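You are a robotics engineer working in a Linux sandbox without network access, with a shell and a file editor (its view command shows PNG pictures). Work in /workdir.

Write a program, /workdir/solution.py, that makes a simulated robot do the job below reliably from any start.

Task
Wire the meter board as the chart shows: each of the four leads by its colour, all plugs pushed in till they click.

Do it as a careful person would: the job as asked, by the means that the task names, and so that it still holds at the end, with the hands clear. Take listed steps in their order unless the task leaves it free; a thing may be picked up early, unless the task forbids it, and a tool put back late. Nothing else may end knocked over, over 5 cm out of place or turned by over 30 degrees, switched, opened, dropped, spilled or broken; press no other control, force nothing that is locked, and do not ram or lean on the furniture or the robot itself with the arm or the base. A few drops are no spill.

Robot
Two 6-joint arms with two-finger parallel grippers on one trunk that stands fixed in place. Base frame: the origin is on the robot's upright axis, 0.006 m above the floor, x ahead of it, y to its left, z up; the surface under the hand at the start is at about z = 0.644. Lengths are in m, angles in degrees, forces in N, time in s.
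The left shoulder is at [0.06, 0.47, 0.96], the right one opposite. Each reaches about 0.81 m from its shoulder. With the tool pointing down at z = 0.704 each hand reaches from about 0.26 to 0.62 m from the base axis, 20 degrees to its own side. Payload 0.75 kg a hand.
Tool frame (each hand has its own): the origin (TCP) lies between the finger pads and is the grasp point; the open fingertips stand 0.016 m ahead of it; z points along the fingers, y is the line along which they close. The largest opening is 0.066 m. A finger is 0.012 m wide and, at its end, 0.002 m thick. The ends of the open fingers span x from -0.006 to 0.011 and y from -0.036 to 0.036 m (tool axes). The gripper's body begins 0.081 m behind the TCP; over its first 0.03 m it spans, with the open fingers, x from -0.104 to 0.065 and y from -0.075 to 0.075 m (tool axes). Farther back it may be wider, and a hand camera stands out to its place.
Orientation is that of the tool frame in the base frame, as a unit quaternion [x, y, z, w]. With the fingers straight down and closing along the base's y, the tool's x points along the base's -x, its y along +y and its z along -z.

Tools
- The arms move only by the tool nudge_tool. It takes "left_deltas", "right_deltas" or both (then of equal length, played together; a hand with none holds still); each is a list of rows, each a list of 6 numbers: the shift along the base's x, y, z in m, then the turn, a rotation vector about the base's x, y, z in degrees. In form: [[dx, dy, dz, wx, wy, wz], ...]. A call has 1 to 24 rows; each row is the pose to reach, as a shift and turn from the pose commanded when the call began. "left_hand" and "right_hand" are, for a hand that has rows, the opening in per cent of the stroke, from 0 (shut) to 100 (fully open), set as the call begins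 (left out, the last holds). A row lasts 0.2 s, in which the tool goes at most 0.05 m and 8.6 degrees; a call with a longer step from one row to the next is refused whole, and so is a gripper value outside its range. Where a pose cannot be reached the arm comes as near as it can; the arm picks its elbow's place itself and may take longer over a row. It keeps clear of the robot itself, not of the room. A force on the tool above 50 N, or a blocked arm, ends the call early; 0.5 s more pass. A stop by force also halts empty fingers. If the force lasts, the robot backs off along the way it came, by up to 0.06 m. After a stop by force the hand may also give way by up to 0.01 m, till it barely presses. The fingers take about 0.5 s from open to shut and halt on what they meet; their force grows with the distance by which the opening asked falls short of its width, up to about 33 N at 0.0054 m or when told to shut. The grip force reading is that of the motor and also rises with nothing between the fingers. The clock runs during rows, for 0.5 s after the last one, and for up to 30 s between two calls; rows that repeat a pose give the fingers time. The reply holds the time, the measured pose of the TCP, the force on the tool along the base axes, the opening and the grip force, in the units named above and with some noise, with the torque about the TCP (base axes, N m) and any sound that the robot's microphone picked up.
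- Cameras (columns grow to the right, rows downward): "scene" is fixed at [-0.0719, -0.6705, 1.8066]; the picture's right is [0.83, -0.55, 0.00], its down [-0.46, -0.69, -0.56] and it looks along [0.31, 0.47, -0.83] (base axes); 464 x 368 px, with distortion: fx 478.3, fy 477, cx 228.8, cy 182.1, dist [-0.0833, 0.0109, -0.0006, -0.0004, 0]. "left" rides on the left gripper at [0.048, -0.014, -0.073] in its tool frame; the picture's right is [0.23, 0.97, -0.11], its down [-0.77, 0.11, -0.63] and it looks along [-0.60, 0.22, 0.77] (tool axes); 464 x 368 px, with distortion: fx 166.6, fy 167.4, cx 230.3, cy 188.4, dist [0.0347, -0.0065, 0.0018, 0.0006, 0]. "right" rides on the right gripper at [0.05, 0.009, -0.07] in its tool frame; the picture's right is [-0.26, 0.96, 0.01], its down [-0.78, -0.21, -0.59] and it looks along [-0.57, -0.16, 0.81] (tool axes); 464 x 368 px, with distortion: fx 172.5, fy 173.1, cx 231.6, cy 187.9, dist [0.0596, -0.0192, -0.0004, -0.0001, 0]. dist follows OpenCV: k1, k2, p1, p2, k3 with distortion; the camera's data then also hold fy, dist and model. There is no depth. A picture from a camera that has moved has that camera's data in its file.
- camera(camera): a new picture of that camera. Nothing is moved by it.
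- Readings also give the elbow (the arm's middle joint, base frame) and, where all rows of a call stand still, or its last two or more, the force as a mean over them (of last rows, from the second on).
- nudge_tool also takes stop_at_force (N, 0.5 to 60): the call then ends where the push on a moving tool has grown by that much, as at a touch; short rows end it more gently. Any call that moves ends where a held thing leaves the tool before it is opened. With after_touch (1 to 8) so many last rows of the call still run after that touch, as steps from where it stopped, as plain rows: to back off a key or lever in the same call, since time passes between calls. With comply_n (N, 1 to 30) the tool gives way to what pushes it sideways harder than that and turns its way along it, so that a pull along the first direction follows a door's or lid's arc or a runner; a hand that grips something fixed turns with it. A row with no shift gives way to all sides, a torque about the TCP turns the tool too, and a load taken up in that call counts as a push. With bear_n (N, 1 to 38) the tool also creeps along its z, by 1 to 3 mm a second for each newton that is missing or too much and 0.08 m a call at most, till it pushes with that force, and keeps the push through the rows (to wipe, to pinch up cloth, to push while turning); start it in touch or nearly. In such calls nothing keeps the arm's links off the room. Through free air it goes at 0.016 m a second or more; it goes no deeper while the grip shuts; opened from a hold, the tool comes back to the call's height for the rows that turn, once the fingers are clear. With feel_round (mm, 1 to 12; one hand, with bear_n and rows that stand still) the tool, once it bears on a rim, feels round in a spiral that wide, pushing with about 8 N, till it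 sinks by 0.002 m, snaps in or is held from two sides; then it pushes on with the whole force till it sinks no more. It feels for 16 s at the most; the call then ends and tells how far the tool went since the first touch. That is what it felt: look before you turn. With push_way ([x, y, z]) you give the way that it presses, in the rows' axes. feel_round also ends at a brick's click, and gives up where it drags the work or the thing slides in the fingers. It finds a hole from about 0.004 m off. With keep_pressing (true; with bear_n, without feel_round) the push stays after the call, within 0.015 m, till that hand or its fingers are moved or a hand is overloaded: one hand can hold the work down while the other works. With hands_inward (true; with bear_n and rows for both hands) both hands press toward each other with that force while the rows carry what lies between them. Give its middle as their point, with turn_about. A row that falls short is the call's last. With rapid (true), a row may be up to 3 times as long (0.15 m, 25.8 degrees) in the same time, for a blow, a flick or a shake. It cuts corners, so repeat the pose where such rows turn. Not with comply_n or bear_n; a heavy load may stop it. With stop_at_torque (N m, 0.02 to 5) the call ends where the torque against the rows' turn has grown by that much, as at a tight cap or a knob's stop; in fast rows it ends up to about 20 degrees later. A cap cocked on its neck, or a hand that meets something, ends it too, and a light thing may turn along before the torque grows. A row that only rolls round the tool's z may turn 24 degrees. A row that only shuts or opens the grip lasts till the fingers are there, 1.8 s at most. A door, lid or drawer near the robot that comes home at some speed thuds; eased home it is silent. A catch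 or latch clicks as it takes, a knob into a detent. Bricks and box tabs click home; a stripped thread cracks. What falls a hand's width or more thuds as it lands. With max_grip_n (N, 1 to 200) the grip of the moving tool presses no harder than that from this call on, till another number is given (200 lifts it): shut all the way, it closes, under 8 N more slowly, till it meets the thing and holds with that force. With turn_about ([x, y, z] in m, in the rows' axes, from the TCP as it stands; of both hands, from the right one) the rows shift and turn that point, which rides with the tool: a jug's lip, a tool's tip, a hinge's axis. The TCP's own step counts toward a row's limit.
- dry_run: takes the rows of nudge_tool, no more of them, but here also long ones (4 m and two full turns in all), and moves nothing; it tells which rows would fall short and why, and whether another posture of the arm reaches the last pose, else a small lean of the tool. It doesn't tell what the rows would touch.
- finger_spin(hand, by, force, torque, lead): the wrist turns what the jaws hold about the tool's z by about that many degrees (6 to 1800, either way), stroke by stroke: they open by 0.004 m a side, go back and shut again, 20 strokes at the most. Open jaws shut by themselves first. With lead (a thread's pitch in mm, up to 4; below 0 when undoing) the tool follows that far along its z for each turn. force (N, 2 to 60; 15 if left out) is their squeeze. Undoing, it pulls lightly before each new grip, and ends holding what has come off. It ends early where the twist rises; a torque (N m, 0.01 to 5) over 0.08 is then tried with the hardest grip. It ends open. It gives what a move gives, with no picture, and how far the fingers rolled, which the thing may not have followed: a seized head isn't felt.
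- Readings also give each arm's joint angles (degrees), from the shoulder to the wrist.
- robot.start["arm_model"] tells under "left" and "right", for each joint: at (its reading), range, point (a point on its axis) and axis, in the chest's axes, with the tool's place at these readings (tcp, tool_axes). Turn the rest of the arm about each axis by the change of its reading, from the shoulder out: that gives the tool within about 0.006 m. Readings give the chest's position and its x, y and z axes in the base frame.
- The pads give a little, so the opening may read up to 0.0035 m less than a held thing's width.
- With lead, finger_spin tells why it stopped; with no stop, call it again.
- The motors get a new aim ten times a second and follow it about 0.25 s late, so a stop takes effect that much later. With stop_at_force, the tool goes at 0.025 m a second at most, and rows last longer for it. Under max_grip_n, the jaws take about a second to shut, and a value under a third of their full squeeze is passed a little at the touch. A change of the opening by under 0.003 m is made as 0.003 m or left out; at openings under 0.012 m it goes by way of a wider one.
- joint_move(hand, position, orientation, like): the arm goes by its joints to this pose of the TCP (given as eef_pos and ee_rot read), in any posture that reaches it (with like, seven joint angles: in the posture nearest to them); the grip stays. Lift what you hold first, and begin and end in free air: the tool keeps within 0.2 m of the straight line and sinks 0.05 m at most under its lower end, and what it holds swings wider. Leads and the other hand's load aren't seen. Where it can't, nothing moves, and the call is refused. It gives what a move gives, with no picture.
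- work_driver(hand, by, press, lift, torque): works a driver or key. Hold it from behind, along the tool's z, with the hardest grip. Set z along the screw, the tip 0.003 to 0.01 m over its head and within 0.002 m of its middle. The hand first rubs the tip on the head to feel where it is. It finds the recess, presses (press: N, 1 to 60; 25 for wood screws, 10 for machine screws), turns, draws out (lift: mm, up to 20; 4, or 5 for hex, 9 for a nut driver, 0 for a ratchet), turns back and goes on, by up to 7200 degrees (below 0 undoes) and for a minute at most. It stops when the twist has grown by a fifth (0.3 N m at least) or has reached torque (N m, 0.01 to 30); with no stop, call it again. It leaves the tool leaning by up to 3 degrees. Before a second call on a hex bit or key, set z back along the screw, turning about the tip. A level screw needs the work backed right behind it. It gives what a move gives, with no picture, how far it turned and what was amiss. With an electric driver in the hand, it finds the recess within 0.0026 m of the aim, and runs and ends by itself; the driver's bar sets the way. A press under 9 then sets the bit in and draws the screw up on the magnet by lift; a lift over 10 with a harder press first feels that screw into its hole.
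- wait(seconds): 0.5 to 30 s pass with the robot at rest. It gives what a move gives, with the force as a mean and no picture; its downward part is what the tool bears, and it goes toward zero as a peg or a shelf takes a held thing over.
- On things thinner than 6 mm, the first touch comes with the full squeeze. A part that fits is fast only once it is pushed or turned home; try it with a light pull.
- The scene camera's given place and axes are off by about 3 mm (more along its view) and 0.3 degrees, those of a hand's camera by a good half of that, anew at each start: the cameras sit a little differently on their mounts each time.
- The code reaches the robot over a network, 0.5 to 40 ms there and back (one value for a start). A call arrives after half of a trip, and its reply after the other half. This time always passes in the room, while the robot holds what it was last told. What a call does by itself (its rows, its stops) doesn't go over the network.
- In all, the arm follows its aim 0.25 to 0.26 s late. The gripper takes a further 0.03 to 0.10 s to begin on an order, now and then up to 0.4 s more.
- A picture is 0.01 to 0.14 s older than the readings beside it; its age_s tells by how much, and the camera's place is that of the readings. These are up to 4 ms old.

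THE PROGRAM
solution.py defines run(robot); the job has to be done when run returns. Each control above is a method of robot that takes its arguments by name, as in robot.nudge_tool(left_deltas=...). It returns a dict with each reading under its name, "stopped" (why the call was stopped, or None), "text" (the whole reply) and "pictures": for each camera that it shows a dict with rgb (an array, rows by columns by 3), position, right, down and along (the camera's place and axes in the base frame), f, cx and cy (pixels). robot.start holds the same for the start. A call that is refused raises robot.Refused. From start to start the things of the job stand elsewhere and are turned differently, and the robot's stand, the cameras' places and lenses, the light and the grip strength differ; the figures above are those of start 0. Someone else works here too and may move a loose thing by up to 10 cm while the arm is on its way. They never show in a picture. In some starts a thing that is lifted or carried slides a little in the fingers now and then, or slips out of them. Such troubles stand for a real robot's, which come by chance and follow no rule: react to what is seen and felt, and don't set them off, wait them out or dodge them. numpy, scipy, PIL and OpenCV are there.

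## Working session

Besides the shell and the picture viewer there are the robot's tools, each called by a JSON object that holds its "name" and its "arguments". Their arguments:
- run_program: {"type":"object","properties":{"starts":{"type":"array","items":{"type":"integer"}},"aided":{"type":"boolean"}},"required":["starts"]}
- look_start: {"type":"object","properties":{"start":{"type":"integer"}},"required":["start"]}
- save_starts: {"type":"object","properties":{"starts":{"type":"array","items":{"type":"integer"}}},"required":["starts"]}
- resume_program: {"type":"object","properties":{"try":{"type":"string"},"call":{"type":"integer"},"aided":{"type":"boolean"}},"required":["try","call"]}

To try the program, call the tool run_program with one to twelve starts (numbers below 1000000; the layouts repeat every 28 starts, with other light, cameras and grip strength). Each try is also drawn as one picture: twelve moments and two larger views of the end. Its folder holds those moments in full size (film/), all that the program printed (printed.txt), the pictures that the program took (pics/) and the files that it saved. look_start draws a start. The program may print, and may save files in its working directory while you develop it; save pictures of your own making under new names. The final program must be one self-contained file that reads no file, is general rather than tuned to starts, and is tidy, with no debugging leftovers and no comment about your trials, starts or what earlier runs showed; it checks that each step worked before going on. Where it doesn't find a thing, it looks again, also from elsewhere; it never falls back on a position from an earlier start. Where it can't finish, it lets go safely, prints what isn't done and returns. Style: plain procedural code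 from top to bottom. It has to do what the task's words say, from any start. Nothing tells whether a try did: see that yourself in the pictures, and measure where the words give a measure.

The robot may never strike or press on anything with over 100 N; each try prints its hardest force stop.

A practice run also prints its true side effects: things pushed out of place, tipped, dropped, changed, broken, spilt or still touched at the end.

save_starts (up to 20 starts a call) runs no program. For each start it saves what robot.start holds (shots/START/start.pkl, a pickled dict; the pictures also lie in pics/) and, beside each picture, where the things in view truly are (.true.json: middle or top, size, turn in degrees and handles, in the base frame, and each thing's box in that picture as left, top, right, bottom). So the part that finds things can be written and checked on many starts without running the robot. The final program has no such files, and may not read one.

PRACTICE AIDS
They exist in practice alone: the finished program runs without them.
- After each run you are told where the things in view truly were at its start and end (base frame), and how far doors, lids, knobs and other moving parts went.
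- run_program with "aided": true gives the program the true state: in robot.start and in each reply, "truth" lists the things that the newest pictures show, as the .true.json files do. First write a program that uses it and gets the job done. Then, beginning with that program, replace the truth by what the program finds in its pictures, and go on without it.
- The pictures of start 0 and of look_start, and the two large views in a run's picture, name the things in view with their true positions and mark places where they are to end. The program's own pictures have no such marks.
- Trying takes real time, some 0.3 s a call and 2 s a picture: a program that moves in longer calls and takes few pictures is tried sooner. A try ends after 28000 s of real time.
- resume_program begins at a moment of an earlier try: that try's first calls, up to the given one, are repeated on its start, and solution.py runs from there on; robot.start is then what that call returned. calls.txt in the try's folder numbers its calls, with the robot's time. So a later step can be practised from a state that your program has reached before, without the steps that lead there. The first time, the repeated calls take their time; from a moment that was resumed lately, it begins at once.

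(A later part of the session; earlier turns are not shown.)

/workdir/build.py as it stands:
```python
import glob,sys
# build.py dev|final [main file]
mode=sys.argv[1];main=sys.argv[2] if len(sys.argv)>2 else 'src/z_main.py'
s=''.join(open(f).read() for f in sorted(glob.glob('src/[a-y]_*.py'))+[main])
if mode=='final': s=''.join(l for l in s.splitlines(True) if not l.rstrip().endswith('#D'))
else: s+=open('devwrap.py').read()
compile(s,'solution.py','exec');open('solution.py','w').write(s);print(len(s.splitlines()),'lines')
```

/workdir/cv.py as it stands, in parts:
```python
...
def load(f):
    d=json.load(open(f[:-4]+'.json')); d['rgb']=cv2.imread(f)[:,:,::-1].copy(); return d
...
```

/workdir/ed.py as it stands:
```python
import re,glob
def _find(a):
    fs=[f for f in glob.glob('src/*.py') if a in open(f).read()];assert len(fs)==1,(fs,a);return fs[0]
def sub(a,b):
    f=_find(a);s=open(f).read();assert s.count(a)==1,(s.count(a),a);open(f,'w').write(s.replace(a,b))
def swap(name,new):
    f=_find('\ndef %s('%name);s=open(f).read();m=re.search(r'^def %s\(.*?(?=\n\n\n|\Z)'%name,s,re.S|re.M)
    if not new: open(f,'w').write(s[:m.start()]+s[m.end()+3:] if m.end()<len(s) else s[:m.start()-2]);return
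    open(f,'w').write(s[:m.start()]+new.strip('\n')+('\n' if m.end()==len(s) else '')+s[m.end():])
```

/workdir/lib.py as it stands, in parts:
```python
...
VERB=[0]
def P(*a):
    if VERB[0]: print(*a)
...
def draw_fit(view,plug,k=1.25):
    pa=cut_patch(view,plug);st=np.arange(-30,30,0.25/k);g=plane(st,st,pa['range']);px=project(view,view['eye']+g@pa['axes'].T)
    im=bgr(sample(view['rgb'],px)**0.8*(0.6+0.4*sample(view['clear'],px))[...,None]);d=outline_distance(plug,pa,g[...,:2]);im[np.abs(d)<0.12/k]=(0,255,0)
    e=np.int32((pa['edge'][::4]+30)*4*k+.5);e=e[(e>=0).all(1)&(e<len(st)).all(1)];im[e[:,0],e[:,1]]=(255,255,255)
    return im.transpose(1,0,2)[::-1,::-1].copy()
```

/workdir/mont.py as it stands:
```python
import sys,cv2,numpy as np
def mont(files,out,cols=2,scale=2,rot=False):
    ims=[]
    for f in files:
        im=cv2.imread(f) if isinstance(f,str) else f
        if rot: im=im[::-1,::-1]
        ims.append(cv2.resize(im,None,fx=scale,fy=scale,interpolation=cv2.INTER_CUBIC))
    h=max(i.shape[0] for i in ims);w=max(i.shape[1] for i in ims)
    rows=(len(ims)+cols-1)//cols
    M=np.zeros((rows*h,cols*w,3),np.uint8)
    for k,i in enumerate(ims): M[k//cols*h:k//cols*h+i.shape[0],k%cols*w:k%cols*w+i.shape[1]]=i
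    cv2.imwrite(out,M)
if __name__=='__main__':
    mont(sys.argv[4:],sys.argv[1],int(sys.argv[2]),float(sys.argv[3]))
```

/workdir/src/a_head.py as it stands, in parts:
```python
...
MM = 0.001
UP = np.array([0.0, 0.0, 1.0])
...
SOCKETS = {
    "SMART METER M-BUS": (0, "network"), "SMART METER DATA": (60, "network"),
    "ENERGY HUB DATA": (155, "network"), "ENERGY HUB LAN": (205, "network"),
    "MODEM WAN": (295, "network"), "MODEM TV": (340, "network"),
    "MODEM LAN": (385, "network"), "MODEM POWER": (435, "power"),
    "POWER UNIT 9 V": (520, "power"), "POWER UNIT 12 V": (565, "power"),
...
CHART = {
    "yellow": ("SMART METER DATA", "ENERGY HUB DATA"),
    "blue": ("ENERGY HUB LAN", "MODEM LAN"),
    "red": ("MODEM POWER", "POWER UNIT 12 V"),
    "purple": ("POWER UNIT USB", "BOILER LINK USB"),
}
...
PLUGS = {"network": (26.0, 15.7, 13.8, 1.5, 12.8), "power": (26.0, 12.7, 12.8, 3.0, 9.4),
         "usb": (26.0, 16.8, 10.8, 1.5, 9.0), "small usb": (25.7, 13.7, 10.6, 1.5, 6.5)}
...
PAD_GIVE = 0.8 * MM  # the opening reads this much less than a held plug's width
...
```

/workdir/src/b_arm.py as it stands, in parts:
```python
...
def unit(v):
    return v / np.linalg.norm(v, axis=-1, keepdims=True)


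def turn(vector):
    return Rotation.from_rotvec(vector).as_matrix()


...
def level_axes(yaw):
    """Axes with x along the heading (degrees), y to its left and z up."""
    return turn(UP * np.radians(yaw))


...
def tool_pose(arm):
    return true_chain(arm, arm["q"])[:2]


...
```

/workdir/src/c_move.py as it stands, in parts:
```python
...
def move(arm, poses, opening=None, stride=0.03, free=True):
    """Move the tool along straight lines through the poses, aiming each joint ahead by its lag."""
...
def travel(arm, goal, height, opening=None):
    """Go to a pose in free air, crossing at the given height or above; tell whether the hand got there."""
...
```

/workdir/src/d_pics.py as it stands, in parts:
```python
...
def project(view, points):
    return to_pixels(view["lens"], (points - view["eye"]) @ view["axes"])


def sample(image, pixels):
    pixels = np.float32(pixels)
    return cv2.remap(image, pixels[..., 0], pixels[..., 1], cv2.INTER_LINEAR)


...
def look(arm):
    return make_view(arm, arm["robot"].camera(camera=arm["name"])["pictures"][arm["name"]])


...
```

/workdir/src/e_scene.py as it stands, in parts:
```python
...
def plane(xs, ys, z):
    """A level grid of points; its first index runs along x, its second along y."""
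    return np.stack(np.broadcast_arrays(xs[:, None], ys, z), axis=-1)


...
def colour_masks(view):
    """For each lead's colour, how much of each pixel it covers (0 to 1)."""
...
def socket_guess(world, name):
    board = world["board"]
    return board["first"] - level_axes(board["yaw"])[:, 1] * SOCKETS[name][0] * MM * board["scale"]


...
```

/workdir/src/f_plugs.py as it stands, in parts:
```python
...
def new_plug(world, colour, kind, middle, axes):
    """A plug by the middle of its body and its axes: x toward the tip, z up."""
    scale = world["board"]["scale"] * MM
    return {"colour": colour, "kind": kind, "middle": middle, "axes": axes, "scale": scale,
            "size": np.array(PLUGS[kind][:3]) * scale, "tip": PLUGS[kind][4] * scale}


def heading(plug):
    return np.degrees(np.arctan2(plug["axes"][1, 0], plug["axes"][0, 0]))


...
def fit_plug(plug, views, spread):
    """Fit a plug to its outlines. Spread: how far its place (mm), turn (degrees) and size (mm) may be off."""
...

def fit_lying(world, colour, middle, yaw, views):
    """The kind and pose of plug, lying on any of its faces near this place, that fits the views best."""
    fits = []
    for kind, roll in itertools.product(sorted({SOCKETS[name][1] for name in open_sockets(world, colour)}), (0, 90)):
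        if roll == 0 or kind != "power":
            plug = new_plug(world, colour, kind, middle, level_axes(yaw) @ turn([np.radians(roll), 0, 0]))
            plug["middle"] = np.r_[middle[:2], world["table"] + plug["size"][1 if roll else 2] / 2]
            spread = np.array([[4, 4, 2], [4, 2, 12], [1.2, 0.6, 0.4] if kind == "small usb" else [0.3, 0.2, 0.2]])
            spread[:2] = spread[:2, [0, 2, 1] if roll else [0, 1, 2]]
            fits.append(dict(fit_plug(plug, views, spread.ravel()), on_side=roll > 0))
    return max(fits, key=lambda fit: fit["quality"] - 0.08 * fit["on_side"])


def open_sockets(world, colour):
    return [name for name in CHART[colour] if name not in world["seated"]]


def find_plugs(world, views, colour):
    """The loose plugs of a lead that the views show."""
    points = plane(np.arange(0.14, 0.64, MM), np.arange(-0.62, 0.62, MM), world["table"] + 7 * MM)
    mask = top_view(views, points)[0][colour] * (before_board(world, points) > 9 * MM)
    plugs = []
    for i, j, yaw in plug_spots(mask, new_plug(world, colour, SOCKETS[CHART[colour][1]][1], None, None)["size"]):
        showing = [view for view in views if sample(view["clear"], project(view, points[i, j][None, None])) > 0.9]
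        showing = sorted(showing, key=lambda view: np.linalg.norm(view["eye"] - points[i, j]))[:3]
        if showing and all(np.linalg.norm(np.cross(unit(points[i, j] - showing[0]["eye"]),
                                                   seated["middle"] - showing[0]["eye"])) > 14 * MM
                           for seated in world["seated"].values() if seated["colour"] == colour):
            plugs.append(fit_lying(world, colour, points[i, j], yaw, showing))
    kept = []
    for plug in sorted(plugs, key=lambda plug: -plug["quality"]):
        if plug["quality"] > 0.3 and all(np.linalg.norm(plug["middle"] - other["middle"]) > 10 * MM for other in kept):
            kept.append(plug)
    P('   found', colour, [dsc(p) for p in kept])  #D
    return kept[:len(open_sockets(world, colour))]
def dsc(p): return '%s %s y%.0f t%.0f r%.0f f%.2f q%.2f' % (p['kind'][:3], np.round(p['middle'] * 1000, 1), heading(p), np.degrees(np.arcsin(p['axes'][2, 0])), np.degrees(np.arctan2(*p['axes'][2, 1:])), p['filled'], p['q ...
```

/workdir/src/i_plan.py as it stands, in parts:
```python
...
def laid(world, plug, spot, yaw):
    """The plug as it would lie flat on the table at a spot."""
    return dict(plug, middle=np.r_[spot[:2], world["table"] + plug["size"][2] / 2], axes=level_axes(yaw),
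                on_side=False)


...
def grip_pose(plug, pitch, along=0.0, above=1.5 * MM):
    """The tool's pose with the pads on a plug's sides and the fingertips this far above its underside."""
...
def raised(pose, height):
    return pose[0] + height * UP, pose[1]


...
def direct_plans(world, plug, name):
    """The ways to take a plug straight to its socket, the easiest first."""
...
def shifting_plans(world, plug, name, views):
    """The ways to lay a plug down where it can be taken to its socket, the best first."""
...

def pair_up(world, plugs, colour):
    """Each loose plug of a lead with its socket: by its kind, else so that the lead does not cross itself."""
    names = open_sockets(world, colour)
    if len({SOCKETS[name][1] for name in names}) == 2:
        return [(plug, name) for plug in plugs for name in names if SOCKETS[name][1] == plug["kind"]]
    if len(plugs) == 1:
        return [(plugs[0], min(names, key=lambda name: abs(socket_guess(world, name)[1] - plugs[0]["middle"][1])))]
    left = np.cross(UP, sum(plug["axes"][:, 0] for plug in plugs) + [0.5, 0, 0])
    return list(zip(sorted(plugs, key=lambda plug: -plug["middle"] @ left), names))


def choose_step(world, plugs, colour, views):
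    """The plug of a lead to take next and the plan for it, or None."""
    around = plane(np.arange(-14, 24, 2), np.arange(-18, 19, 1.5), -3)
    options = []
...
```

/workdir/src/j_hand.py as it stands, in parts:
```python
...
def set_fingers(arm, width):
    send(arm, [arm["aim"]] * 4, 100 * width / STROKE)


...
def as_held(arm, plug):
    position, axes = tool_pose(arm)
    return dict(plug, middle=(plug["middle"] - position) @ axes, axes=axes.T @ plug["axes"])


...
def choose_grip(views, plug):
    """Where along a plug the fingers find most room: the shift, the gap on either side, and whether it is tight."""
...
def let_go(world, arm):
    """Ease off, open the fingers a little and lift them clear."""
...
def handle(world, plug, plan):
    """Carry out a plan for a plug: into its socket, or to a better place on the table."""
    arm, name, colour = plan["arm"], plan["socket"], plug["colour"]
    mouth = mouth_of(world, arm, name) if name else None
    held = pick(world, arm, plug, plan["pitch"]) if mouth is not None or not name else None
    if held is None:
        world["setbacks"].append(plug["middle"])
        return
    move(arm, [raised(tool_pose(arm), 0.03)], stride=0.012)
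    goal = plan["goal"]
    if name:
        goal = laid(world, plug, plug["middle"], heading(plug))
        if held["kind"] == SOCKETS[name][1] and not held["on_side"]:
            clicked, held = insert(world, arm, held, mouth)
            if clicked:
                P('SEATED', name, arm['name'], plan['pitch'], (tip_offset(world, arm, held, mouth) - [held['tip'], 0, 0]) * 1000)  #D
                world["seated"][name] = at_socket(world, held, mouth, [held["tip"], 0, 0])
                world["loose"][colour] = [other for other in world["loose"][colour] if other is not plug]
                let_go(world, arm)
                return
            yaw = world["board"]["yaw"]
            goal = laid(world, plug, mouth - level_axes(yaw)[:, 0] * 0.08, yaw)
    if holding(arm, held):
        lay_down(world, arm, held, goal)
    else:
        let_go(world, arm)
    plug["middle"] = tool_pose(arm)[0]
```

```bash
cd /workdir && cat > e1.py <<'EOF'
from ed import *
swap('cut_patch','''
def aim_patch(view, plug):
    """A camera at the view's place that is aimed straight at a plug and measures in mm at its distance."""
    sight = plug["middle"] - view["eye"]
    across = unit(np.cross(view["axes"][:, 1], sight))
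    return {"eye": view["eye"], "axes": np.c_[across, np.cross(unit(sight), across), unit(sight)],
            "range": np.linalg.norm(sight) / MM}


def cut_patch(view, plug):
    """The edge of the plug's colour around it, and a sample of places that are inside or outside that colour."""
    patch, steps = aim_patch(view, plug), np.arange(-36, 36, 0.3)
    grid = plane(steps, steps, patch["range"])
    pixels, masks = project(view, view["eye"] + grid @ patch["axes"].T), colour_masks(view)
    others = np.float32(sum(masks.values()) - masks[plug["colour"]] > 0.5)
    known = sample(view["clear"] * (1 - cv2.dilate(others, np.ones((3, 3)))), pixels) > 0.9
    inside = np.uint8(sample(masks[plug["colour"]], pixels) > 0.5)
    edge = cv2.morphologyEx(inside, cv2.MORPH_GRADIENT, cv2.getStructuringElement(cv2.MORPH_CROSS, (3, 3))) > 0
    sparse = np.s_[::3, ::3]
    return dict(patch, edge=grid[edge & known, :2], places=grid[sparse][known[sparse], :2],
                inside=inside[sparse][known[sparse]])
''')
swap('fit_lying','''
def fit_lying(world, colour, kind, on_side, middle, yaw, views):
    """Fit a plug that lies on the table near a place, flat or on its side."""
    plug = new_plug(world, colour, kind, middle, level_axes(yaw) @ turn([np.pi / 2 * on_side, 0, 0]))
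    plug["middle"] = np.r_[middle[:2], world["table"] + plug["size"][1 if on_side else 2] / 2]
    spread = np.array([[4, 4, 2], [4, 2, 12], [1.2, 0.6, 0.4] if kind == "small usb" else [0.3, 0.2, 0.2]])
    spread[:2] = spread[:2, [0, 2, 1] if on_side else [0, 1, 2]]
    return dict(fit_plug(plug, views, spread.ravel()), on_side=on_side)


def best_lying(world, colour, middle, yaw, views, ways=(False,)):
    """The best fit among the kinds of plug that are still loose and the ways in which they may lie."""
    fits = [fit_lying(world, colour, kind, on_side, middle, yaw, views)
            for kind in open_kinds(world, colour) for on_side in ways]
    return max(fits, key=lambda fit: fit["quality"] - 0.15 * fit["on_side"] - 0.03 * (fit["kind"] == "small usb"))


def open_kinds(world, colour):
    return sorted({SOCKETS[name][1] for name in open_sockets(world, colour)})
''')
sub('plugs.append(fit_lying(world, colour, points[i, j], yaw, showing))','plugs.append(best_lying(world, colour, points[i, j], yaw, showing))')
swap('pair_up','''
def pair_up(world, plugs, colour):
    """Each loose plug of a lead with its socket: by its width, else so that the lead does not cross itself."""
    names = open_sockets(world, colour)
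    if len(open_kinds(world, colour)) == 2:
        if len(plugs) == 1:
            return [(plugs[0], name) for name in names if SOCKETS[name][1] == plugs[0]["kind"]]
        return list(zip(sorted(plugs, key=lambda plug: plug["size"][1]),
                        sorted(names, key=lambda name: PLUGS[SOCKETS[name][1]][1])))
    if len(plugs) == 1:
        return [(plugs[0], min(names, key=lambda name: abs(socket_guess(world, name)[1] - plugs[0]["middle"][1])))]
    left = np.cross(UP, sum(plug["axes"][:, 0] for plug in plugs) + [0.5, 0, 0])
    return list(zip(sorted(plugs, key=lambda plug: -plug["middle"] @ left), names))
''')
swap('pick','''
def identify(world, arm, plug, views):
    """Tell the gripped plug's kind and the face it lay on by its width; give it in tool axes, or None."""
    width = (arm["width"] + PAD_GIVE) / plug["scale"]
    doubt, on_side, kind = min(
        (abs(width - PLUGS[kind][2 if on_side else 1]) / (1.0 if kind == "small usb" else 0.35), on_side, kind)
        for kind in open_kinds(world, plug["colour"]) for on_side in (False, kind != "power"))
    fit = fit_lying(world, plug["colour"], kind, on_side, plug["middle"], heading(plug), views)
    P('   shut', round(width, 2), kind, on_side, dsc(fit), as_held(arm, fit)['middle'] * 1000)  #D
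    if doubt > 5 or fit["quality"] < plug["quality"] - 0.3:
        return None
    held = as_held(arm, fit)
    ahead = unit(held["axes"][:, 0] * [1, 0, 1])
    squared = np.c_[ahead, [0, 1, 0], np.cross(ahead, [0, 1, 0])]
    return dict(held, middle=held["middle"] * [1, 0, 1], axes=squared @ turn([np.pi / 2 * on_side, 0, 0]))


def pick(world, arm, plug, pitch):
    """Look closely at a plug and take it by its sides; give it in tool axes, or None."""
    views = []
    for height, back in ((0.075, 0.0006 * pitch), (0.032, 0.0)):
        position, axes = raised(grip_pose(plug, pitch), height)
        pose = position - level_axes(heading(plug))[:, 0] * back, axes
        if not travel(arm, pose, world["table"] + (0.0 if views else 0.11), 45 if views else 60):
            return None
        views.append(look(arm))
        plug = best_lying(world, plug["colour"], plug["middle"], heading(plug), views, (False, True))
        P('   close', dsc(plug), plug['size'] / plug['scale'], plug['on_side'])  #D
        if plug["quality"] < 0.35:
            return None
    along, gaps, tight = choose_grip(views, plug)
    position, axes = grip_pose(plug, pitch, along, (5 if tight else 1.5) * MM)
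    pose = position + axes[:, 1] * (gaps[0] - gaps[1]) / 2, axes
    set_fingers(arm, plug["size"][2 if plug["on_side"] else 1] + gaps.sum())
    correction = np.zeros(3)
    for _ in range(3):
        aim = pose[0] + correction, axes
        move(arm, [raised(aim, 0.022), aim], stride=0.006, free=False)
        miss = tool_pose(arm)[0] - pose[0]
        P('   down', along * 1000, gaps * 1000, tight, miss * 1000, arm['force'])  #D
        if np.linalg.norm(miss[:2]) < 3 * MM and abs(miss[2]) < 1.8 * MM:
            break
        correction -= np.clip(0.7 * miss, -2 * MM, 2 * MM)
    held = None
    if miss[2] < 4 * MM:
        set_fingers(arm, 0)
        held = identify(world, arm, plug, views)
    if held is None:
        let_go(world, arm)
    return held
''')
sub('''        goal = laid(world, plug, plug["middle"], heading(plug))
        if held["kind"] == SOCKETS[name][1] and not held["on_side"]:
''','''        goal = laid(world, plug, plug["middle"], heading(plug))
        if held["kind"] != SOCKETS[name][1]:
            name = next(other for other in CHART[colour] if other != name)
            mouth = world["mouths"].get((name, arm["name"]))
        if mouth is not None and not held["on_side"]:
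''')
EOF
python3 e1.py && cat > t1.py <<'EOF'
from lib import *
import lib
W=pickle.load(open('v/w8.pkl','rb'));W.setdefault('setbacks',[]);W.setdefault('seated',{})
VERB[0]=1
above=[v for v in W['views'] if v['eye'][2]>W['table']+0.16]
t=time.time()
W['loose']={c:find_plugs(W,above,c) for c in CHART};print(time.time()-t)
for c in CHART:
    for plug,name in pair_up(W,W['loose'][c],c):
        t=time.time();pl=direct_plans(W,plug,name)
        vs=sorted(above,key=lambda v:np.linalg.norm(v['eye']-plug['middle']))[:2]
        print(name,[(p['arm']['name'][0],p['pitch'],round(p['cost'],2)) for p in pl[:3]],choose_grip(vs,plug),round(time.time()-t,2))
t=time.time();pl=shifting_plans(W,plug,name,vs);print([(p['arm']['name'][0],p['pitch'],round(p['cost'],2),dsc(p['goal'])) for p in pl[:3]],time.time()-t)
EOF
python3 t1.py
```

```text
   found yellow ['net [453.7 422.7 855.1] y-46 t-0 r1 f0.99 q0.86', 'net [440.3 337.5 852.9] y-27 t-0 r-0 f0.96 q0.56']
   found blue ['net [409.  120.6 853.9] y8 t-0 r3 f0.99 q0.86', 'net [466.7 145.6 852.8] y-25 t-1 r-1 f0.96 q0.59']
   found red ['pow [461.5 -75.9 853.8] y-29 t1 r-1 f0.99 q0.70', 'pow [481.6 -62.9 852.8] y-54 t-0 r2 f0.99 q0.68']
   found purple ['usb [ 378.3 -128.9  852.6] y46 t-2 r-2 f1.00 q0.91', 'sma [ 402.3 -177.6  852.3] y50 t-0 r-0 f1.00 q0.89']
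10.292311668395996
SMART METER DATA [('l', np.int64(22), np.float64(0.0)), ('l', np.int64(17), np.float64(0.05)), ('l', np.int64(27), np.float64(0.05))] (-0.001, array([0.01, 0.01]), np.False_) 0.04
ENERGY HUB DATA [('l', np.int64(22), np.float64(0.01)), ('l', np.int64(17), np.float64(0.05)), ('l', np.int64(12), np.float64(0.1))] (-0.001, array([0.  , 0.01]), np.False_) 0.04
ENERGY HUB LAN [('l', np.int64(22), np.float64(0.0)), ('l', np.int64(27), np.float64(0.05)), ('l', np.int64(17), np.float64(0.05))] (-0.001, array([0.01, 0.01]), np.False_) 0.04
MODEM LAN [('l', np.int64(41), np.float64(0.22)), ('l', np.int64(45), np.float64(0.23)), ('l', np.int64(48), np.float64(0.28))] (-0.001, array([0.01, 0.01]), np.False_) 0.04
MODEM POWER [('l', np.int64(48), np.float64(1.11)), ('l', np.int64(45), np.float64(1.16))] (-0.007, array([0.01, 0.  ]), np.True_) 0.05
POWER UNIT 12 V [('r', np.int64(22), np.float64(0.09)), ('r', np.int64(27), np.float64(0.1)), ('r', np.int64(32), np.float64(0.13))] (-0.007, array([0.  , 0.01]), np.False_) 0.04
BOILER LINK USB [('r', np.int64(22), np.float64(0.0)), ('r', np.int64(17), np.float64(0.05)), ('r', np.int64(12), np.float64(0.1))] (-0.001, array([0.01, 0.01]), np.False_) 0.04
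POWER UNIT USB [('r', np.int64(22), np.float64(0.0)), ('r', np.int64(17), np.float64(0.05)), ('r', np.int64(27), np.float64(0.09))] (-0.001, array([0.01, 0.01]), np.False_) 0.04
[('r', np.int64(10), np.float64(0.2), 'usb [ 470.2 -157.1  851.9] y0 t0 r0 f1.00 q0.91'), ('r', np.int64(20), np.float64(0.25), 'usb [ 470.2 -157.1  851.9] y0 t0 r0 f1.00 q0.91'), ('r', np.int64(0), np.float64(0.25), 'usb [ 470.2 -157.1  851.9] y0 t0 r0 f1.00 q0.91')] 1.9862935543060303
```

```bash
cd /workdir && python3 build.py dev
```

```text
1397 lines
```

{"name": "run_program", "arguments": {"starts": [0,8], "aided": true}}

```text
start 0: the program ran to its end; ended at 494 s after 462 calls; force stops 0; side effects: none; picture: runs/010_start0/film.png
truly, at the start (base frame, m): yellow patch lead middle [0.288, 0.21, 0.647]; yellow network plug middle [0.357, 0.258, 0.651], turned -87.0 degrees; yellow network plug middle [0.402, 0.228, 0.651], turned -67.0 degrees; blue patch lead middle [0.309, 0.04, 0.647]; blue network plug middle [0.385, 0.108, 0.651], turned -67.0 degrees; blue network plug middle [0.405, 0.06, 0.651], turned -83.0 degrees; red patch lead middle [0.29, -0.009, 0.649]; red power plug middle [0.395, -0.033, 0.65], turned -150.0 degrees; red power plug middle [0.342, -0.083, 0.65], turned -106.0 degrees; purple patch lead middle [0.29, -0.354, 0.647]; purple usb plug middle [0.341, -0.238, 0.649], turned -32.0 degrees; purple small usb plug middle [0.386, -0.359, 0.65], turned -47.0 degrees; wiring chart middle [0.703, -0.194, 0.766], turned -94.0 degrees
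truly, at the end (base frame, m): yellow patch lead middle [0.373, 0.161, 0.662]; yellow network plug middle [0.472, 0.204, 0.679], turned -91.0 degrees; yellow network plug middle [0.469, 0.116, 0.68], turned -91.0 degrees; blue patch lead middle [0.373, -0.013, 0.663]; blue network plug middle [0.466, 0.07, 0.681], turned -92.0 degrees; blue network plug middle [0.462, -0.096, 0.679], turned -92.0 degrees; red patch lead middle [0.364, -0.209, 0.662]; red power plug middle [0.458, -0.143, 0.679], turned -92.0 degrees; red power plug middle [0.455, -0.263, 0.679], turned -92.0 degrees; purple patch lead middle [0.347, -0.289, 0.659]; purple usb plug middle [0.454, -0.304, 0.679], turned -92.0 degrees; purple small usb plug middle [0.399, -0.245, 0.654], turned -38.0 degrees
Not plugged in: purple lead to BOILER LINK USB

start 8: the program ran to its end; ended at 813 s after 708 calls; force stops 0; side effects: none; picture: runs/010_start8/film.png
truly, at the start (base frame, m): yellow patch lead middle [0.352, 0.442, 0.849]; yellow network plug middle [0.454, 0.424, 0.853], turned -136.0 degrees; yellow network plug middle [0.44, 0.338, 0.853], turned -115.0 degrees; blue patch lead middle [0.332, 0.161, 0.849]; blue network plug middle [0.466, 0.147, 0.853], turned -115.0 degrees; blue network plug middle [0.41, 0.122, 0.853], turned -82.0 degrees; red patch lead middle [0.388, 0.006, 0.849]; red power plug middle [0.482, -0.061, 0.853], turned -143.0 degrees; red power plug middle [0.462, -0.074, 0.853], turned -119.0 degrees; purple patch lead middle [0.306, -0.225, 0.848]; purple usb plug middle [0.379, -0.129, 0.852], turned -42.0 degrees; purple small usb plug middle [0.402, -0.178, 0.851], turned -39.0 degrees
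truly, at the end (base frame, m): yellow patch lead middle [0.43, 0.363, 0.868]; yellow network plug middle [0.542, 0.408, 0.892], turned -90.0 degrees; yellow network plug middle [0.542, 0.306, 0.889], turned -90.0 degrees; blue patch lead middle [0.438, 0.152, 0.868]; blue network plug middle [0.542, 0.252, 0.89], turned -90.0 degrees; blue network plug middle [0.543, 0.059, 0.892], turned -90.0 degrees; red patch lead middle [0.406, -0.099, 0.859]; red power plug middle [0.479, 0.007, 0.853], turned -61.0 degrees; red power plug middle [0.54, -0.135, 0.892], turned -90.0 degrees; purple patch lead middle [0.43, -0.234, 0.867]; purple usb plug middle [0.54, -0.184, 0.891], turned -90.0 degrees; purple small usb plug middle [0.538, -0.291, 0.887], turned -90.0 degrees; food tin middle [0.569, -0.488, 0.911], turned 71.0 degrees
Not plugged in: red lead to MODEM POWER
```

```bash
cd /workdir && cut -c1-190 runs/010_start0/out.txt | grep -v '      push\|      near' | head -150
```

```text
[104] socket SMART METER DATA [ 2.    0.58 -3.75] 3 3 [0.99 0.   0.99 0.   0.   0.95]
[104] socket ENERGY HUB DATA [ 0.45  0.8  -0.5 ] 5 5 [ 0.96  0.   -0.    0.85  0.95  0.96]
[104] socket ENERGY HUB LAN [-0.85  0.63  0.55] 3 3 [0.97 0.   0.   0.   0.97 0.96]
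[104] socket MODEM LAN [ 0.    0.98 -1.  ] 4 4 [0.98 0.   0.95 0.97 0.   0.94]
[104] socket MODEM POWER [ 0.15  1.2  -0.9 ] 6 6 [ 0.98  0.97 -0.    0.96  0.97  0.96]
[104] socket POWER UNIT 12 V [ 0.25  1.5  -0.85] 6 6 [ 0.73  0.   -0.    0.66  0.72 -0.  ]
[104] socket POWER UNIT USB [ 0.    1.75 -0.75] 5 5 [0.77 0.75 0.   0.68 0.65 0.  ]
[104] socket BOILER LINK USB [2.3  1.85 1.25] 2 2 [0.98 0.   0.97 0.  ]
[104] SURVEY 0.6465 {'score': 0.5329999923706055, 'first': [0.486, 0.262, 0.68], 'yaw': -1.572, 'scale': 0.926}
[104]    found yellow ['net [357.8 261.1 649.7] y3 t-0 r-2 f1.00 q0.90', 'net [402.7 230.8 650.2] y23 t-0 r1 f0.99 q0.89']
[104]    found blue ['net [406.8  62.6 650.5] y7 t-0 r-1 f0.99 q0.93', 'net [386.2 110.3 650.4] y23 t-1 r-2 f0.99 q0.93']
[104]    found red ['pow [396.9 -31.3 651.1] y-60 t-0 r3 f0.99 q0.83', 'pow [344.2 -80.5 652. ] y-16 t-0 r-1 f0.98 q0.77']
[104]    found purple ['sma [ 391.5 -355.7  650.6] y43 t1 r2 f1.00 q0.91', 'usb [ 344.9 -234.8  650.3] y58 t0 r2 f0.97 q0.80']
[109]    found purple ['sma [ 391.3 -355.1  651.9] y42 t-0 r1 f0.99 q0.82', 'usb [ 344.7 -234.9  652.2] y58 t0 r3 f0.99 q0.81']
[110] PLAN purple usb [ 344.7 -234.9  652.2] y58 t0 r3 f0.99 q0.81 right 0 SHIFT usb [ 402.5 -240.4  651.5] y0 t0 r0 f0.99 q0.81 0.68
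[113]    close usb [ 343.4 -235.2  651.7] y59 t0 r2 f0.99 q0.88 [25.96 16.8  10.8 ] False
[116]    close usb [ 343.8 -235.5  652.9] y58 t1 r2 f0.99 q0.85 [25.84 16.68 10.81] False
[118]    down -1.0 [8. 8.] False [ 0.71 -0.81  0.45] [-3.9 -3.8  4. ]
[119]    shut 16.52 usb False usb [ 343.7 -235.5  653. ] y58 t1 r2 f0.99 q0.85 [ 2.24  1.7  12.35]
[129]    found purple ['sma [ 403.  -350.1  651.7] y0 t-0 r1 f0.99 q0.86', 'sma [ 404.2 -241.8  652.7] y4 t0 r-4 f0.99 q0.85']
[130] PLAN purple sma [ 404.2 -241.8  652.7] y4 t0 r-4 f0.99 q0.85 right 12 POWER UNIT USB 0.78
[133]    close sma [ 403.4 -240.8  653.8] y4 t0 r6 f0.99 q0.90 [25.43 15.59 10.73] False
[136]    close usb [ 404.3 -240.9  652. ] y4 t-0 r1 f0.99 q0.90 [25.89 16.74 10.77] False
[138]    down -1.0 [8. 8.] False [-0.46 -0.96  0.31] [-3.4 -3.3  4.9]
[139]    shut 16.52 usb False usb [ 404.4 -240.9  651.8] y4 t-0 r1 f0.99 q0.90 [ 1.96  1.34 12.85]
[144]    held usb [ 434.5 -300.6  678.7] y-2 t-0 r0 f0.99 q0.77 [0.67 0.67 0.11] [0.67 0.67 0.12] [ 0.   -0.09 -0.03]
[146]     touch 0 [-1.08  0.35 -2.  ] [-9.9 -1.8  5. ]
[151]    held usb [ 435.3 -302.2  674.9] y-2 t-1 r-1 f0.99 q0.79 [-0.24 -0.16  0.22] [-0.03 -0.18 -0.  ] [ 0.   -0.06  0.03]
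[153]     touch 1 [0.97 0.66 0.75] [-11.1  -3.6   9.6]
[157] >> nudge_tool ['heard: snap']
[157] SEATED POWER UNIT USB right 12 [-1.11  0.38  0.66]
[163]    found purple ['sma [ 413.2 -361.8  651.6] y6 t0 r2 f0.99 q0.83']
[164] PLAN purple sma [ 413.2 -361.8  651.6] y6 t0 r2 f0.99 q0.83 right 0 SHIFT sma [ 402.5 -243.   651.4] y0 t0 r0 f0.99 q0.83 1.28
[167]    close sma [ 412.6 -361.7  652.2] y6 t0 r3 f0.99 q0.87 [25.6  14.05 10.62] False
[170]    close sma [ 412.4 -361.6  653.7] y6 t0 r3 f0.99 q0.92 [24.85 13.88 10.61] False
[172]    down -1.0 [8. 8.] False [-0.05 -0.77 -1.11] [-5.  -2.2  4.3]
[173]    shut 14.04 small usb False sma [ 412.4 -361.7  653.6] y6 t0 r3 f0.99 q0.93 [ 1.86  0.37 10.82]
[183]    found purple ['sma [ 404.4 -241.8  651.7] y54 t-0 r0 f0.99 q0.82']
[183] NO STEP purple
[186]    found red ['pow [344.  -80.2 652.6] y-16 t-0 r1 f0.99 q0.92', 'pow [396.9 -30.9 652. ] y-60 t-0 r3 f0.99 q0.77']
[187] PLAN red pow [344.  -80.2 652.6] y-16 t-0 r1 f0.99 q0.92 right 12 POWER UNIT 12 V 0.33
[190]    close pow [342.5 -81.  651.5] y-16 t-0 r-1 f0.98 q0.88 [25.93 12.58 12.78] False
[193]    close pow [343.1 -79.5 652.7] y-16 t-0 r-2 f0.95 q0.41 [25.91 12.54 12.77] False
[195]    down -1.0 [8. 8.] False [-0.07 -1.89 -0.92] [-3.1 -6.1  3.3]
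[196]    shut 12.53 power False pow [342.9 -79.4 652.9] y-16 t0 r-2 f0.95 q0.42 [ 1.99  0.37 10.33]
[201]    held pow [ 435.3 -259.9  676.5] y-2 t-0 r-0 f0.98 q0.71 [ 0.96  0.74 -0.09] [0.85 0.75 0.02] [-0.    0.07 -0.03]
[204]     touch 0 [-1.92 -0.33 -4.63] [-11.2  -4.    4. ]
[209]    held pow [ 438.7 -260.9  672. ] y-1 t-1 r-0 f0.98 q0.73 [-0.1  -0.48 -0.23] [-0.2  -0.47 -0.13] [-0.    0.18  0.04]
[211]     touch 1 [0.73 0.81 1.86] [-11.7  -5.5   9.1]
[214] >> nudge_tool ['heard: snap']
[214] SEATED POWER UNIT 12 V right 12 [-2.15  0.64  1.85]
[220]    found red ['pow [397.1 -55.7 652.3] y29 t-0 r-2 f0.98 q0.74']
[221] PLAN red pow [397.1 -55.7 652.3] y29 t-0 r-2 f0.98 q0.74 right 17 MODEM POWER 0.07
[224]    close pow [394.9 -58.  650.9] y29 t-0 r0 f0.98 q0.84 [25.92 12.58 12.78] False
[227]    close pow [397.2 -56.  651.7] y29 t-0 r-2 f0.95 q0.58 [25.97 12.6  12.78] False
[229]    down -1.0 [8. 8.] False [-0.25 -1.83  0.08] [-3.6 -5.2  4.2]
[230]    shut 12.53 power False pow [397.3 -55.9 651.6] y29 t-0 r-3 f0.95 q0.57 [ 0.78  0.78 12.35]
[235]    held pow [ 439.9 -139.8  677.9] y-2 t-1 r-0 f0.98 q0.65 [ 0.42  0.28 -0.22] [0.1  0.32 0.06] [0.   0.2  0.04]
[238]     touch 0 [-0.88  0.38 -1.34] [-9.9 -8.1  6.4]
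[243]    held pow [ 440.2 -139.   679.2] y-2 t-1 r0 f0.98 q0.72 [ 0.17  0.22 -0.37] [-0.09  0.26 -0.15] [0.   0.17 0.03]
[245]     touch 1 [-0.83  0.64  0.05] [-7.8 -6.8  5.2]
[249] >> nudge_tool ['heard: snap']
[249] SEATED MODEM POWER right 17 [-2.16  0.93  0.32]
[257]    found blue ['net [406.2  62.7 651.7] y8 t0 r-3 f0.98 q0.81', 'net [385.2 110.4 651.8] y23 t0 r2 f0.98 q0.80']
[258] PLAN blue net [385.2 110.4 651.8] y23 t0 r2 f0.98 q0.80 left 22 ENERGY HUB LAN 0.0
[261]    close net [384.1 110.4 650.4] y23 t-0 r3 f0.98 q0.78 [25.89 15.55 13.76] False
[264]    close net [385.9 110.9 649.8] y23 t-0 r3 f0.98 q0.73 [25.91 15.54 13.75] False
[266]    down -1.0 [8. 8.] False [ 1.04 -0.6   1.24] [-3.   6.1  4.9]
[267]    shut 15.55 network False net [386.1 110.9 649.6] y23 t-0 r3 f0.98 q0.72 [ 2.18  3.   13.24]
[272]    held net [441.4  74.4 681.2] y-2 t0 r-0 f0.99 q0.76 [-0.26  0.69  0.98] [-0.03  0.73  0.78] [ 0.02 -0.23 -0.05]
[274]     touch 0 [ 0.82 -1.27 -0.68] [-7.7  7.   4.4]
[279]    held net [441.4  73.8 678.9] y-1 t-0 r0 f0.99 q0.77 [ 0.04 -0.22  0.19] [ 0.14 -0.2   0.11] [-0.   -0.16  0.  ]
[281]     touch 1 [ 2.29  1.12 -0.78] [-7.1  6.7  2.7]
[285] >> nudge_tool ['heard: snap']
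[285] SEATED ENERGY HUB LAN left 22 [ 1.21  0.47 -0.8 ]
[291]    found blue ['net [446.7  50.5 651.9] y-2 t0 r-0 f0.97 q0.77']
[292] PLAN blue net [446.7  50.5 651.9] y-2 t0 r-0 f0.97 q0.77 left 30 SHIFT net [308.3 -29.4 652.9] y-20 t0 r0 f0.97 q0.77 0.92
[295]    close net [445.7  49.9 650.6] y-1 t-0 r3 f0.99 q0.85 [25.92 15.55 13.77] False
[298]    close net [446.2  49.8 651.2] y-1 t-0 r2 f0.99 q0.84 [25.87 15.39 13.76] False
[300]    down -1.0 [8. 8.] False [ 1.07 -4.39  4.85] [-4.5  2.7  7.7]
[301]    down -1.0 [8. 8.] False [ 0.27 -3.98  4.87] [-4.8  2.4  8.7]
[302]    down -1.0 [8. 8.] False [-0.74 -3.81  4.41] [-7.2  1.9  9.3]
[308]    found blue ['net [451.3  48.7 651.9] y-6 t0 r4 f0.97 q0.76']
[309] PLAN blue net [451.3  48.7 651.9] y-6 t0 r4 f0.97 q0.76 left 40 SHIFT net [343.3 -30.3 652.9] y-20 t0 r0 f0.97 q0.76 0.92
[312]    close net [451.2  48.7 650. ] y-6 t-1 r1 f0.99 q0.83 [25.9  15.56 13.75] False
[315]    close net [452.9  48.2 650.3] y-6 t0 r0 f0.98 q0.73 [25.99 15.6  13.76] False
[317]    down -1.0 [8. 8.] False [ 0.62 -3.23  4.21] [-3.1  1.5  7.2]
[318]    down -1.0 [8. 8.] False [ 0.04 -1.52  1.65] [-4.5  2.7  8.6]
[319]    shut 15.98 network False net [453.5  48.2 649.9] y-6 t0 r0 f0.98 q0.73 [ 1.95  0.7  14.24]
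[331]    found blue ['net [345.2 -36.9 652.3] y-71 t-0 r1 f0.91 q0.44']
[334]    found blue ['net [347.4 -37.2 651.2] y-67 t1 r5 f0.97 q0.65']
[335] PLAN blue net [347.4 -37.2 651.2] y-67 t1 r5 f0.97 q0.65 right 0 SHIFT net [406.6 -92.1 652.9] y0 t0 r0 f0.97 q0.65 0.24
[338]    close net [346.6 -38.1 651.3] y-69 t-0 r-2 f0.99 q0.84 [25.98 15.51 13.79] False
[341]    close net [346.9 -37.8 652.6] y-69 t1 r-2 f0.99 q0.86 [26.   15.36 13.8 ] False
[343]    down -1.0 [8. 8.] False [1.01 0.58 1.31] [-3.9 -7.   4. ]
[344]    shut 15.55 network False net [346.8 -37.7 652.9] y-69 t0 r-2 f0.99 q0.86 [ 1.19 -1.9  11.58]
[354]    found blue ['net [408.7 -91.8 651.6] y-52 t-0 r7 f0.98 q0.73']
[355] PLAN blue net [408.7 -91.8 651.6] y-52 t-0 r7 f0.98 q0.73 right 17 MODEM LAN 0.21
[358]    close net [409.2 -91.7 651.3] y-52 t-0 r-1 f0.99 q0.83 [25.96 15.55 13.79] False
[361]    close net [409.  -91.5 651.8] y-53 t0 r-1 f0.99 q0.89 [25.96 15.42 13.79] False
[363]    down -1.0 [8. 8.] False [-0.1   0.88  0.56] [-5.7 -8.3  4.5]
[364]    shut 15.55 network False net [409.  -91.6 651.7] y-53 t-0 r-1 f0.99 q0.86 [-0.27 -1.99 12.49]
[369]    held net [438.3 -93.1 677.6] y-2 t-0 r0 f0.99 q0.77 [ 0.23 -0.01 -0.58] [-0.19  0.04 -0.23] [0.   0.3  0.04]
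[373]     touch 0 [1.86 0.46 0.53] [-8.3 -8.4  5.6]
[376] >> nudge_tool ['heard: snap']
[376] SEATED MODEM LAN right 17 [ 0.39 -0.16  0.37]
[384]    found yellow ['net [357.2 260.7 652.9] y3 t-0 r1 f0.99 q0.89', 'net [401.8 230.2 652.4] y23 t0 r-3 f0.98 q0.82']
[385] PLAN yellow net [401.8 230.2 652.4] y23 t0 r-3 f0.98 q0.82 left 22 ENERGY HUB DATA 0.03
[388]    close net [400.9 229.2 651.4] y23 t-0 r3 f0.98 q0.85 [25.94 15.58 13.78] False
[391]    close net [401.  229.3 651.8] y23 t-1 r3 f0.99 q0.90 [25.74 15.49 13.73] False
[393]    down -1.0 [8. 8.] False [-0.72  1.48 -0.57] [-4.1  2.8  5.2]
[394]    shut 15.55 network False net [400.9 229.2 651.9] y23 t-1 r3 f0.99 q0.90 [ 1.54 -1.41 10.6 ]
[399]    held net [444.6 121.2 678.3] y-2 t-0 r0 f0.99 q0.72 [ 0.62 -0.24 -0.54] [ 0.03 -0.35 -0.05] [-0.01  0.19  0.04]
[401]     touch 0 [-3.15  0.44 -1.17] [-16.5   8.6  10.1]
[406]    held net [444.9 120.4 678.2] y-1 t-1 r0 f0.98 q0.71 [ 0.22  0.29 -0.19] [-0.03  0.25  0.01] [-0.01  0.16  0.01]
[408]     touch 1 [ 1.91 -0.88  1.49] [-9.   6.6  5. ]
[411] >> nudge_tool ['heard: snap']
[411] SEATED ENERGY HUB DATA left 22 [-3.62 -0.75  1.13]
[417]    found yellow ['net [375.7 274.3 652.6] y47 t0 r-2 f0.98 q0.73']
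[418] PLAN yellow net [375.7 274.3 652.6] y47 t0 r-2 f0.98 q0.73 left 12 SMART METER DATA 0.17
[421]    close net [376.1 273.  651.8] y47 t-0 r1 f0.98 q0.84 [25.95 15.61 13.79] False
[424]    close net [375.9 273.  652.6] y47 t-0 r2 f0.99 q0.89 [25.75 15.48 13.75] False
[426]    down -1.0 [8. 8.] False [-0.85 -0.93  0.04] [-3.3  2.6  5.3]
[427]    shut 15.55 network False net [375.9 273.1 652.5] y47 t0 r1 f0.99 q0.90 [-0.01  0.52 11.4 ]
[432]    held net [446.  208.5 675.7] y-2 t-0 r0 f0.99 q0.76 [ 0.26  0.05 -0.81] [-0.24 -0.06 -0.22] [0.01 0.17 0.05]
[435]     touch 0 [-4.13 -0.15 -3.39] [-14.5   5.3   6.7]
[440]    held net [448.7 206.  669.7] y-1 t-1 r0 f0.99 q0.77 [ 0.51  0.15 -0.31] [0.14 0.07 0.13] [-0.01  0.08  0.04]
[443]     touch 1 [-3.18 -1.24  1.29] [-15.4   6.    9.5]
[448]    held net [450.3 206.4 678. ] y-1 t-1 r0 f0.99 q0.78 [ 0.59 -0.04 -0.39] [ 0.16 -0.13  0.11] [-0.01  0.22 -0.03]
[450]     touch 2 [ 2.28 -0.92  3.62] [-9.   5.   6.1]
[452] >> nudge_tool ['heard: snap']
[452] SEATED SMART METER DATA left 12 [-3.64 -0.94  3.49]
[460]    found purple ['sma [ 405.2 -241.   651.6] y53 t-0 r0 f0.99 q0.84']
[460] NO STEP purple
[462] real 592
```

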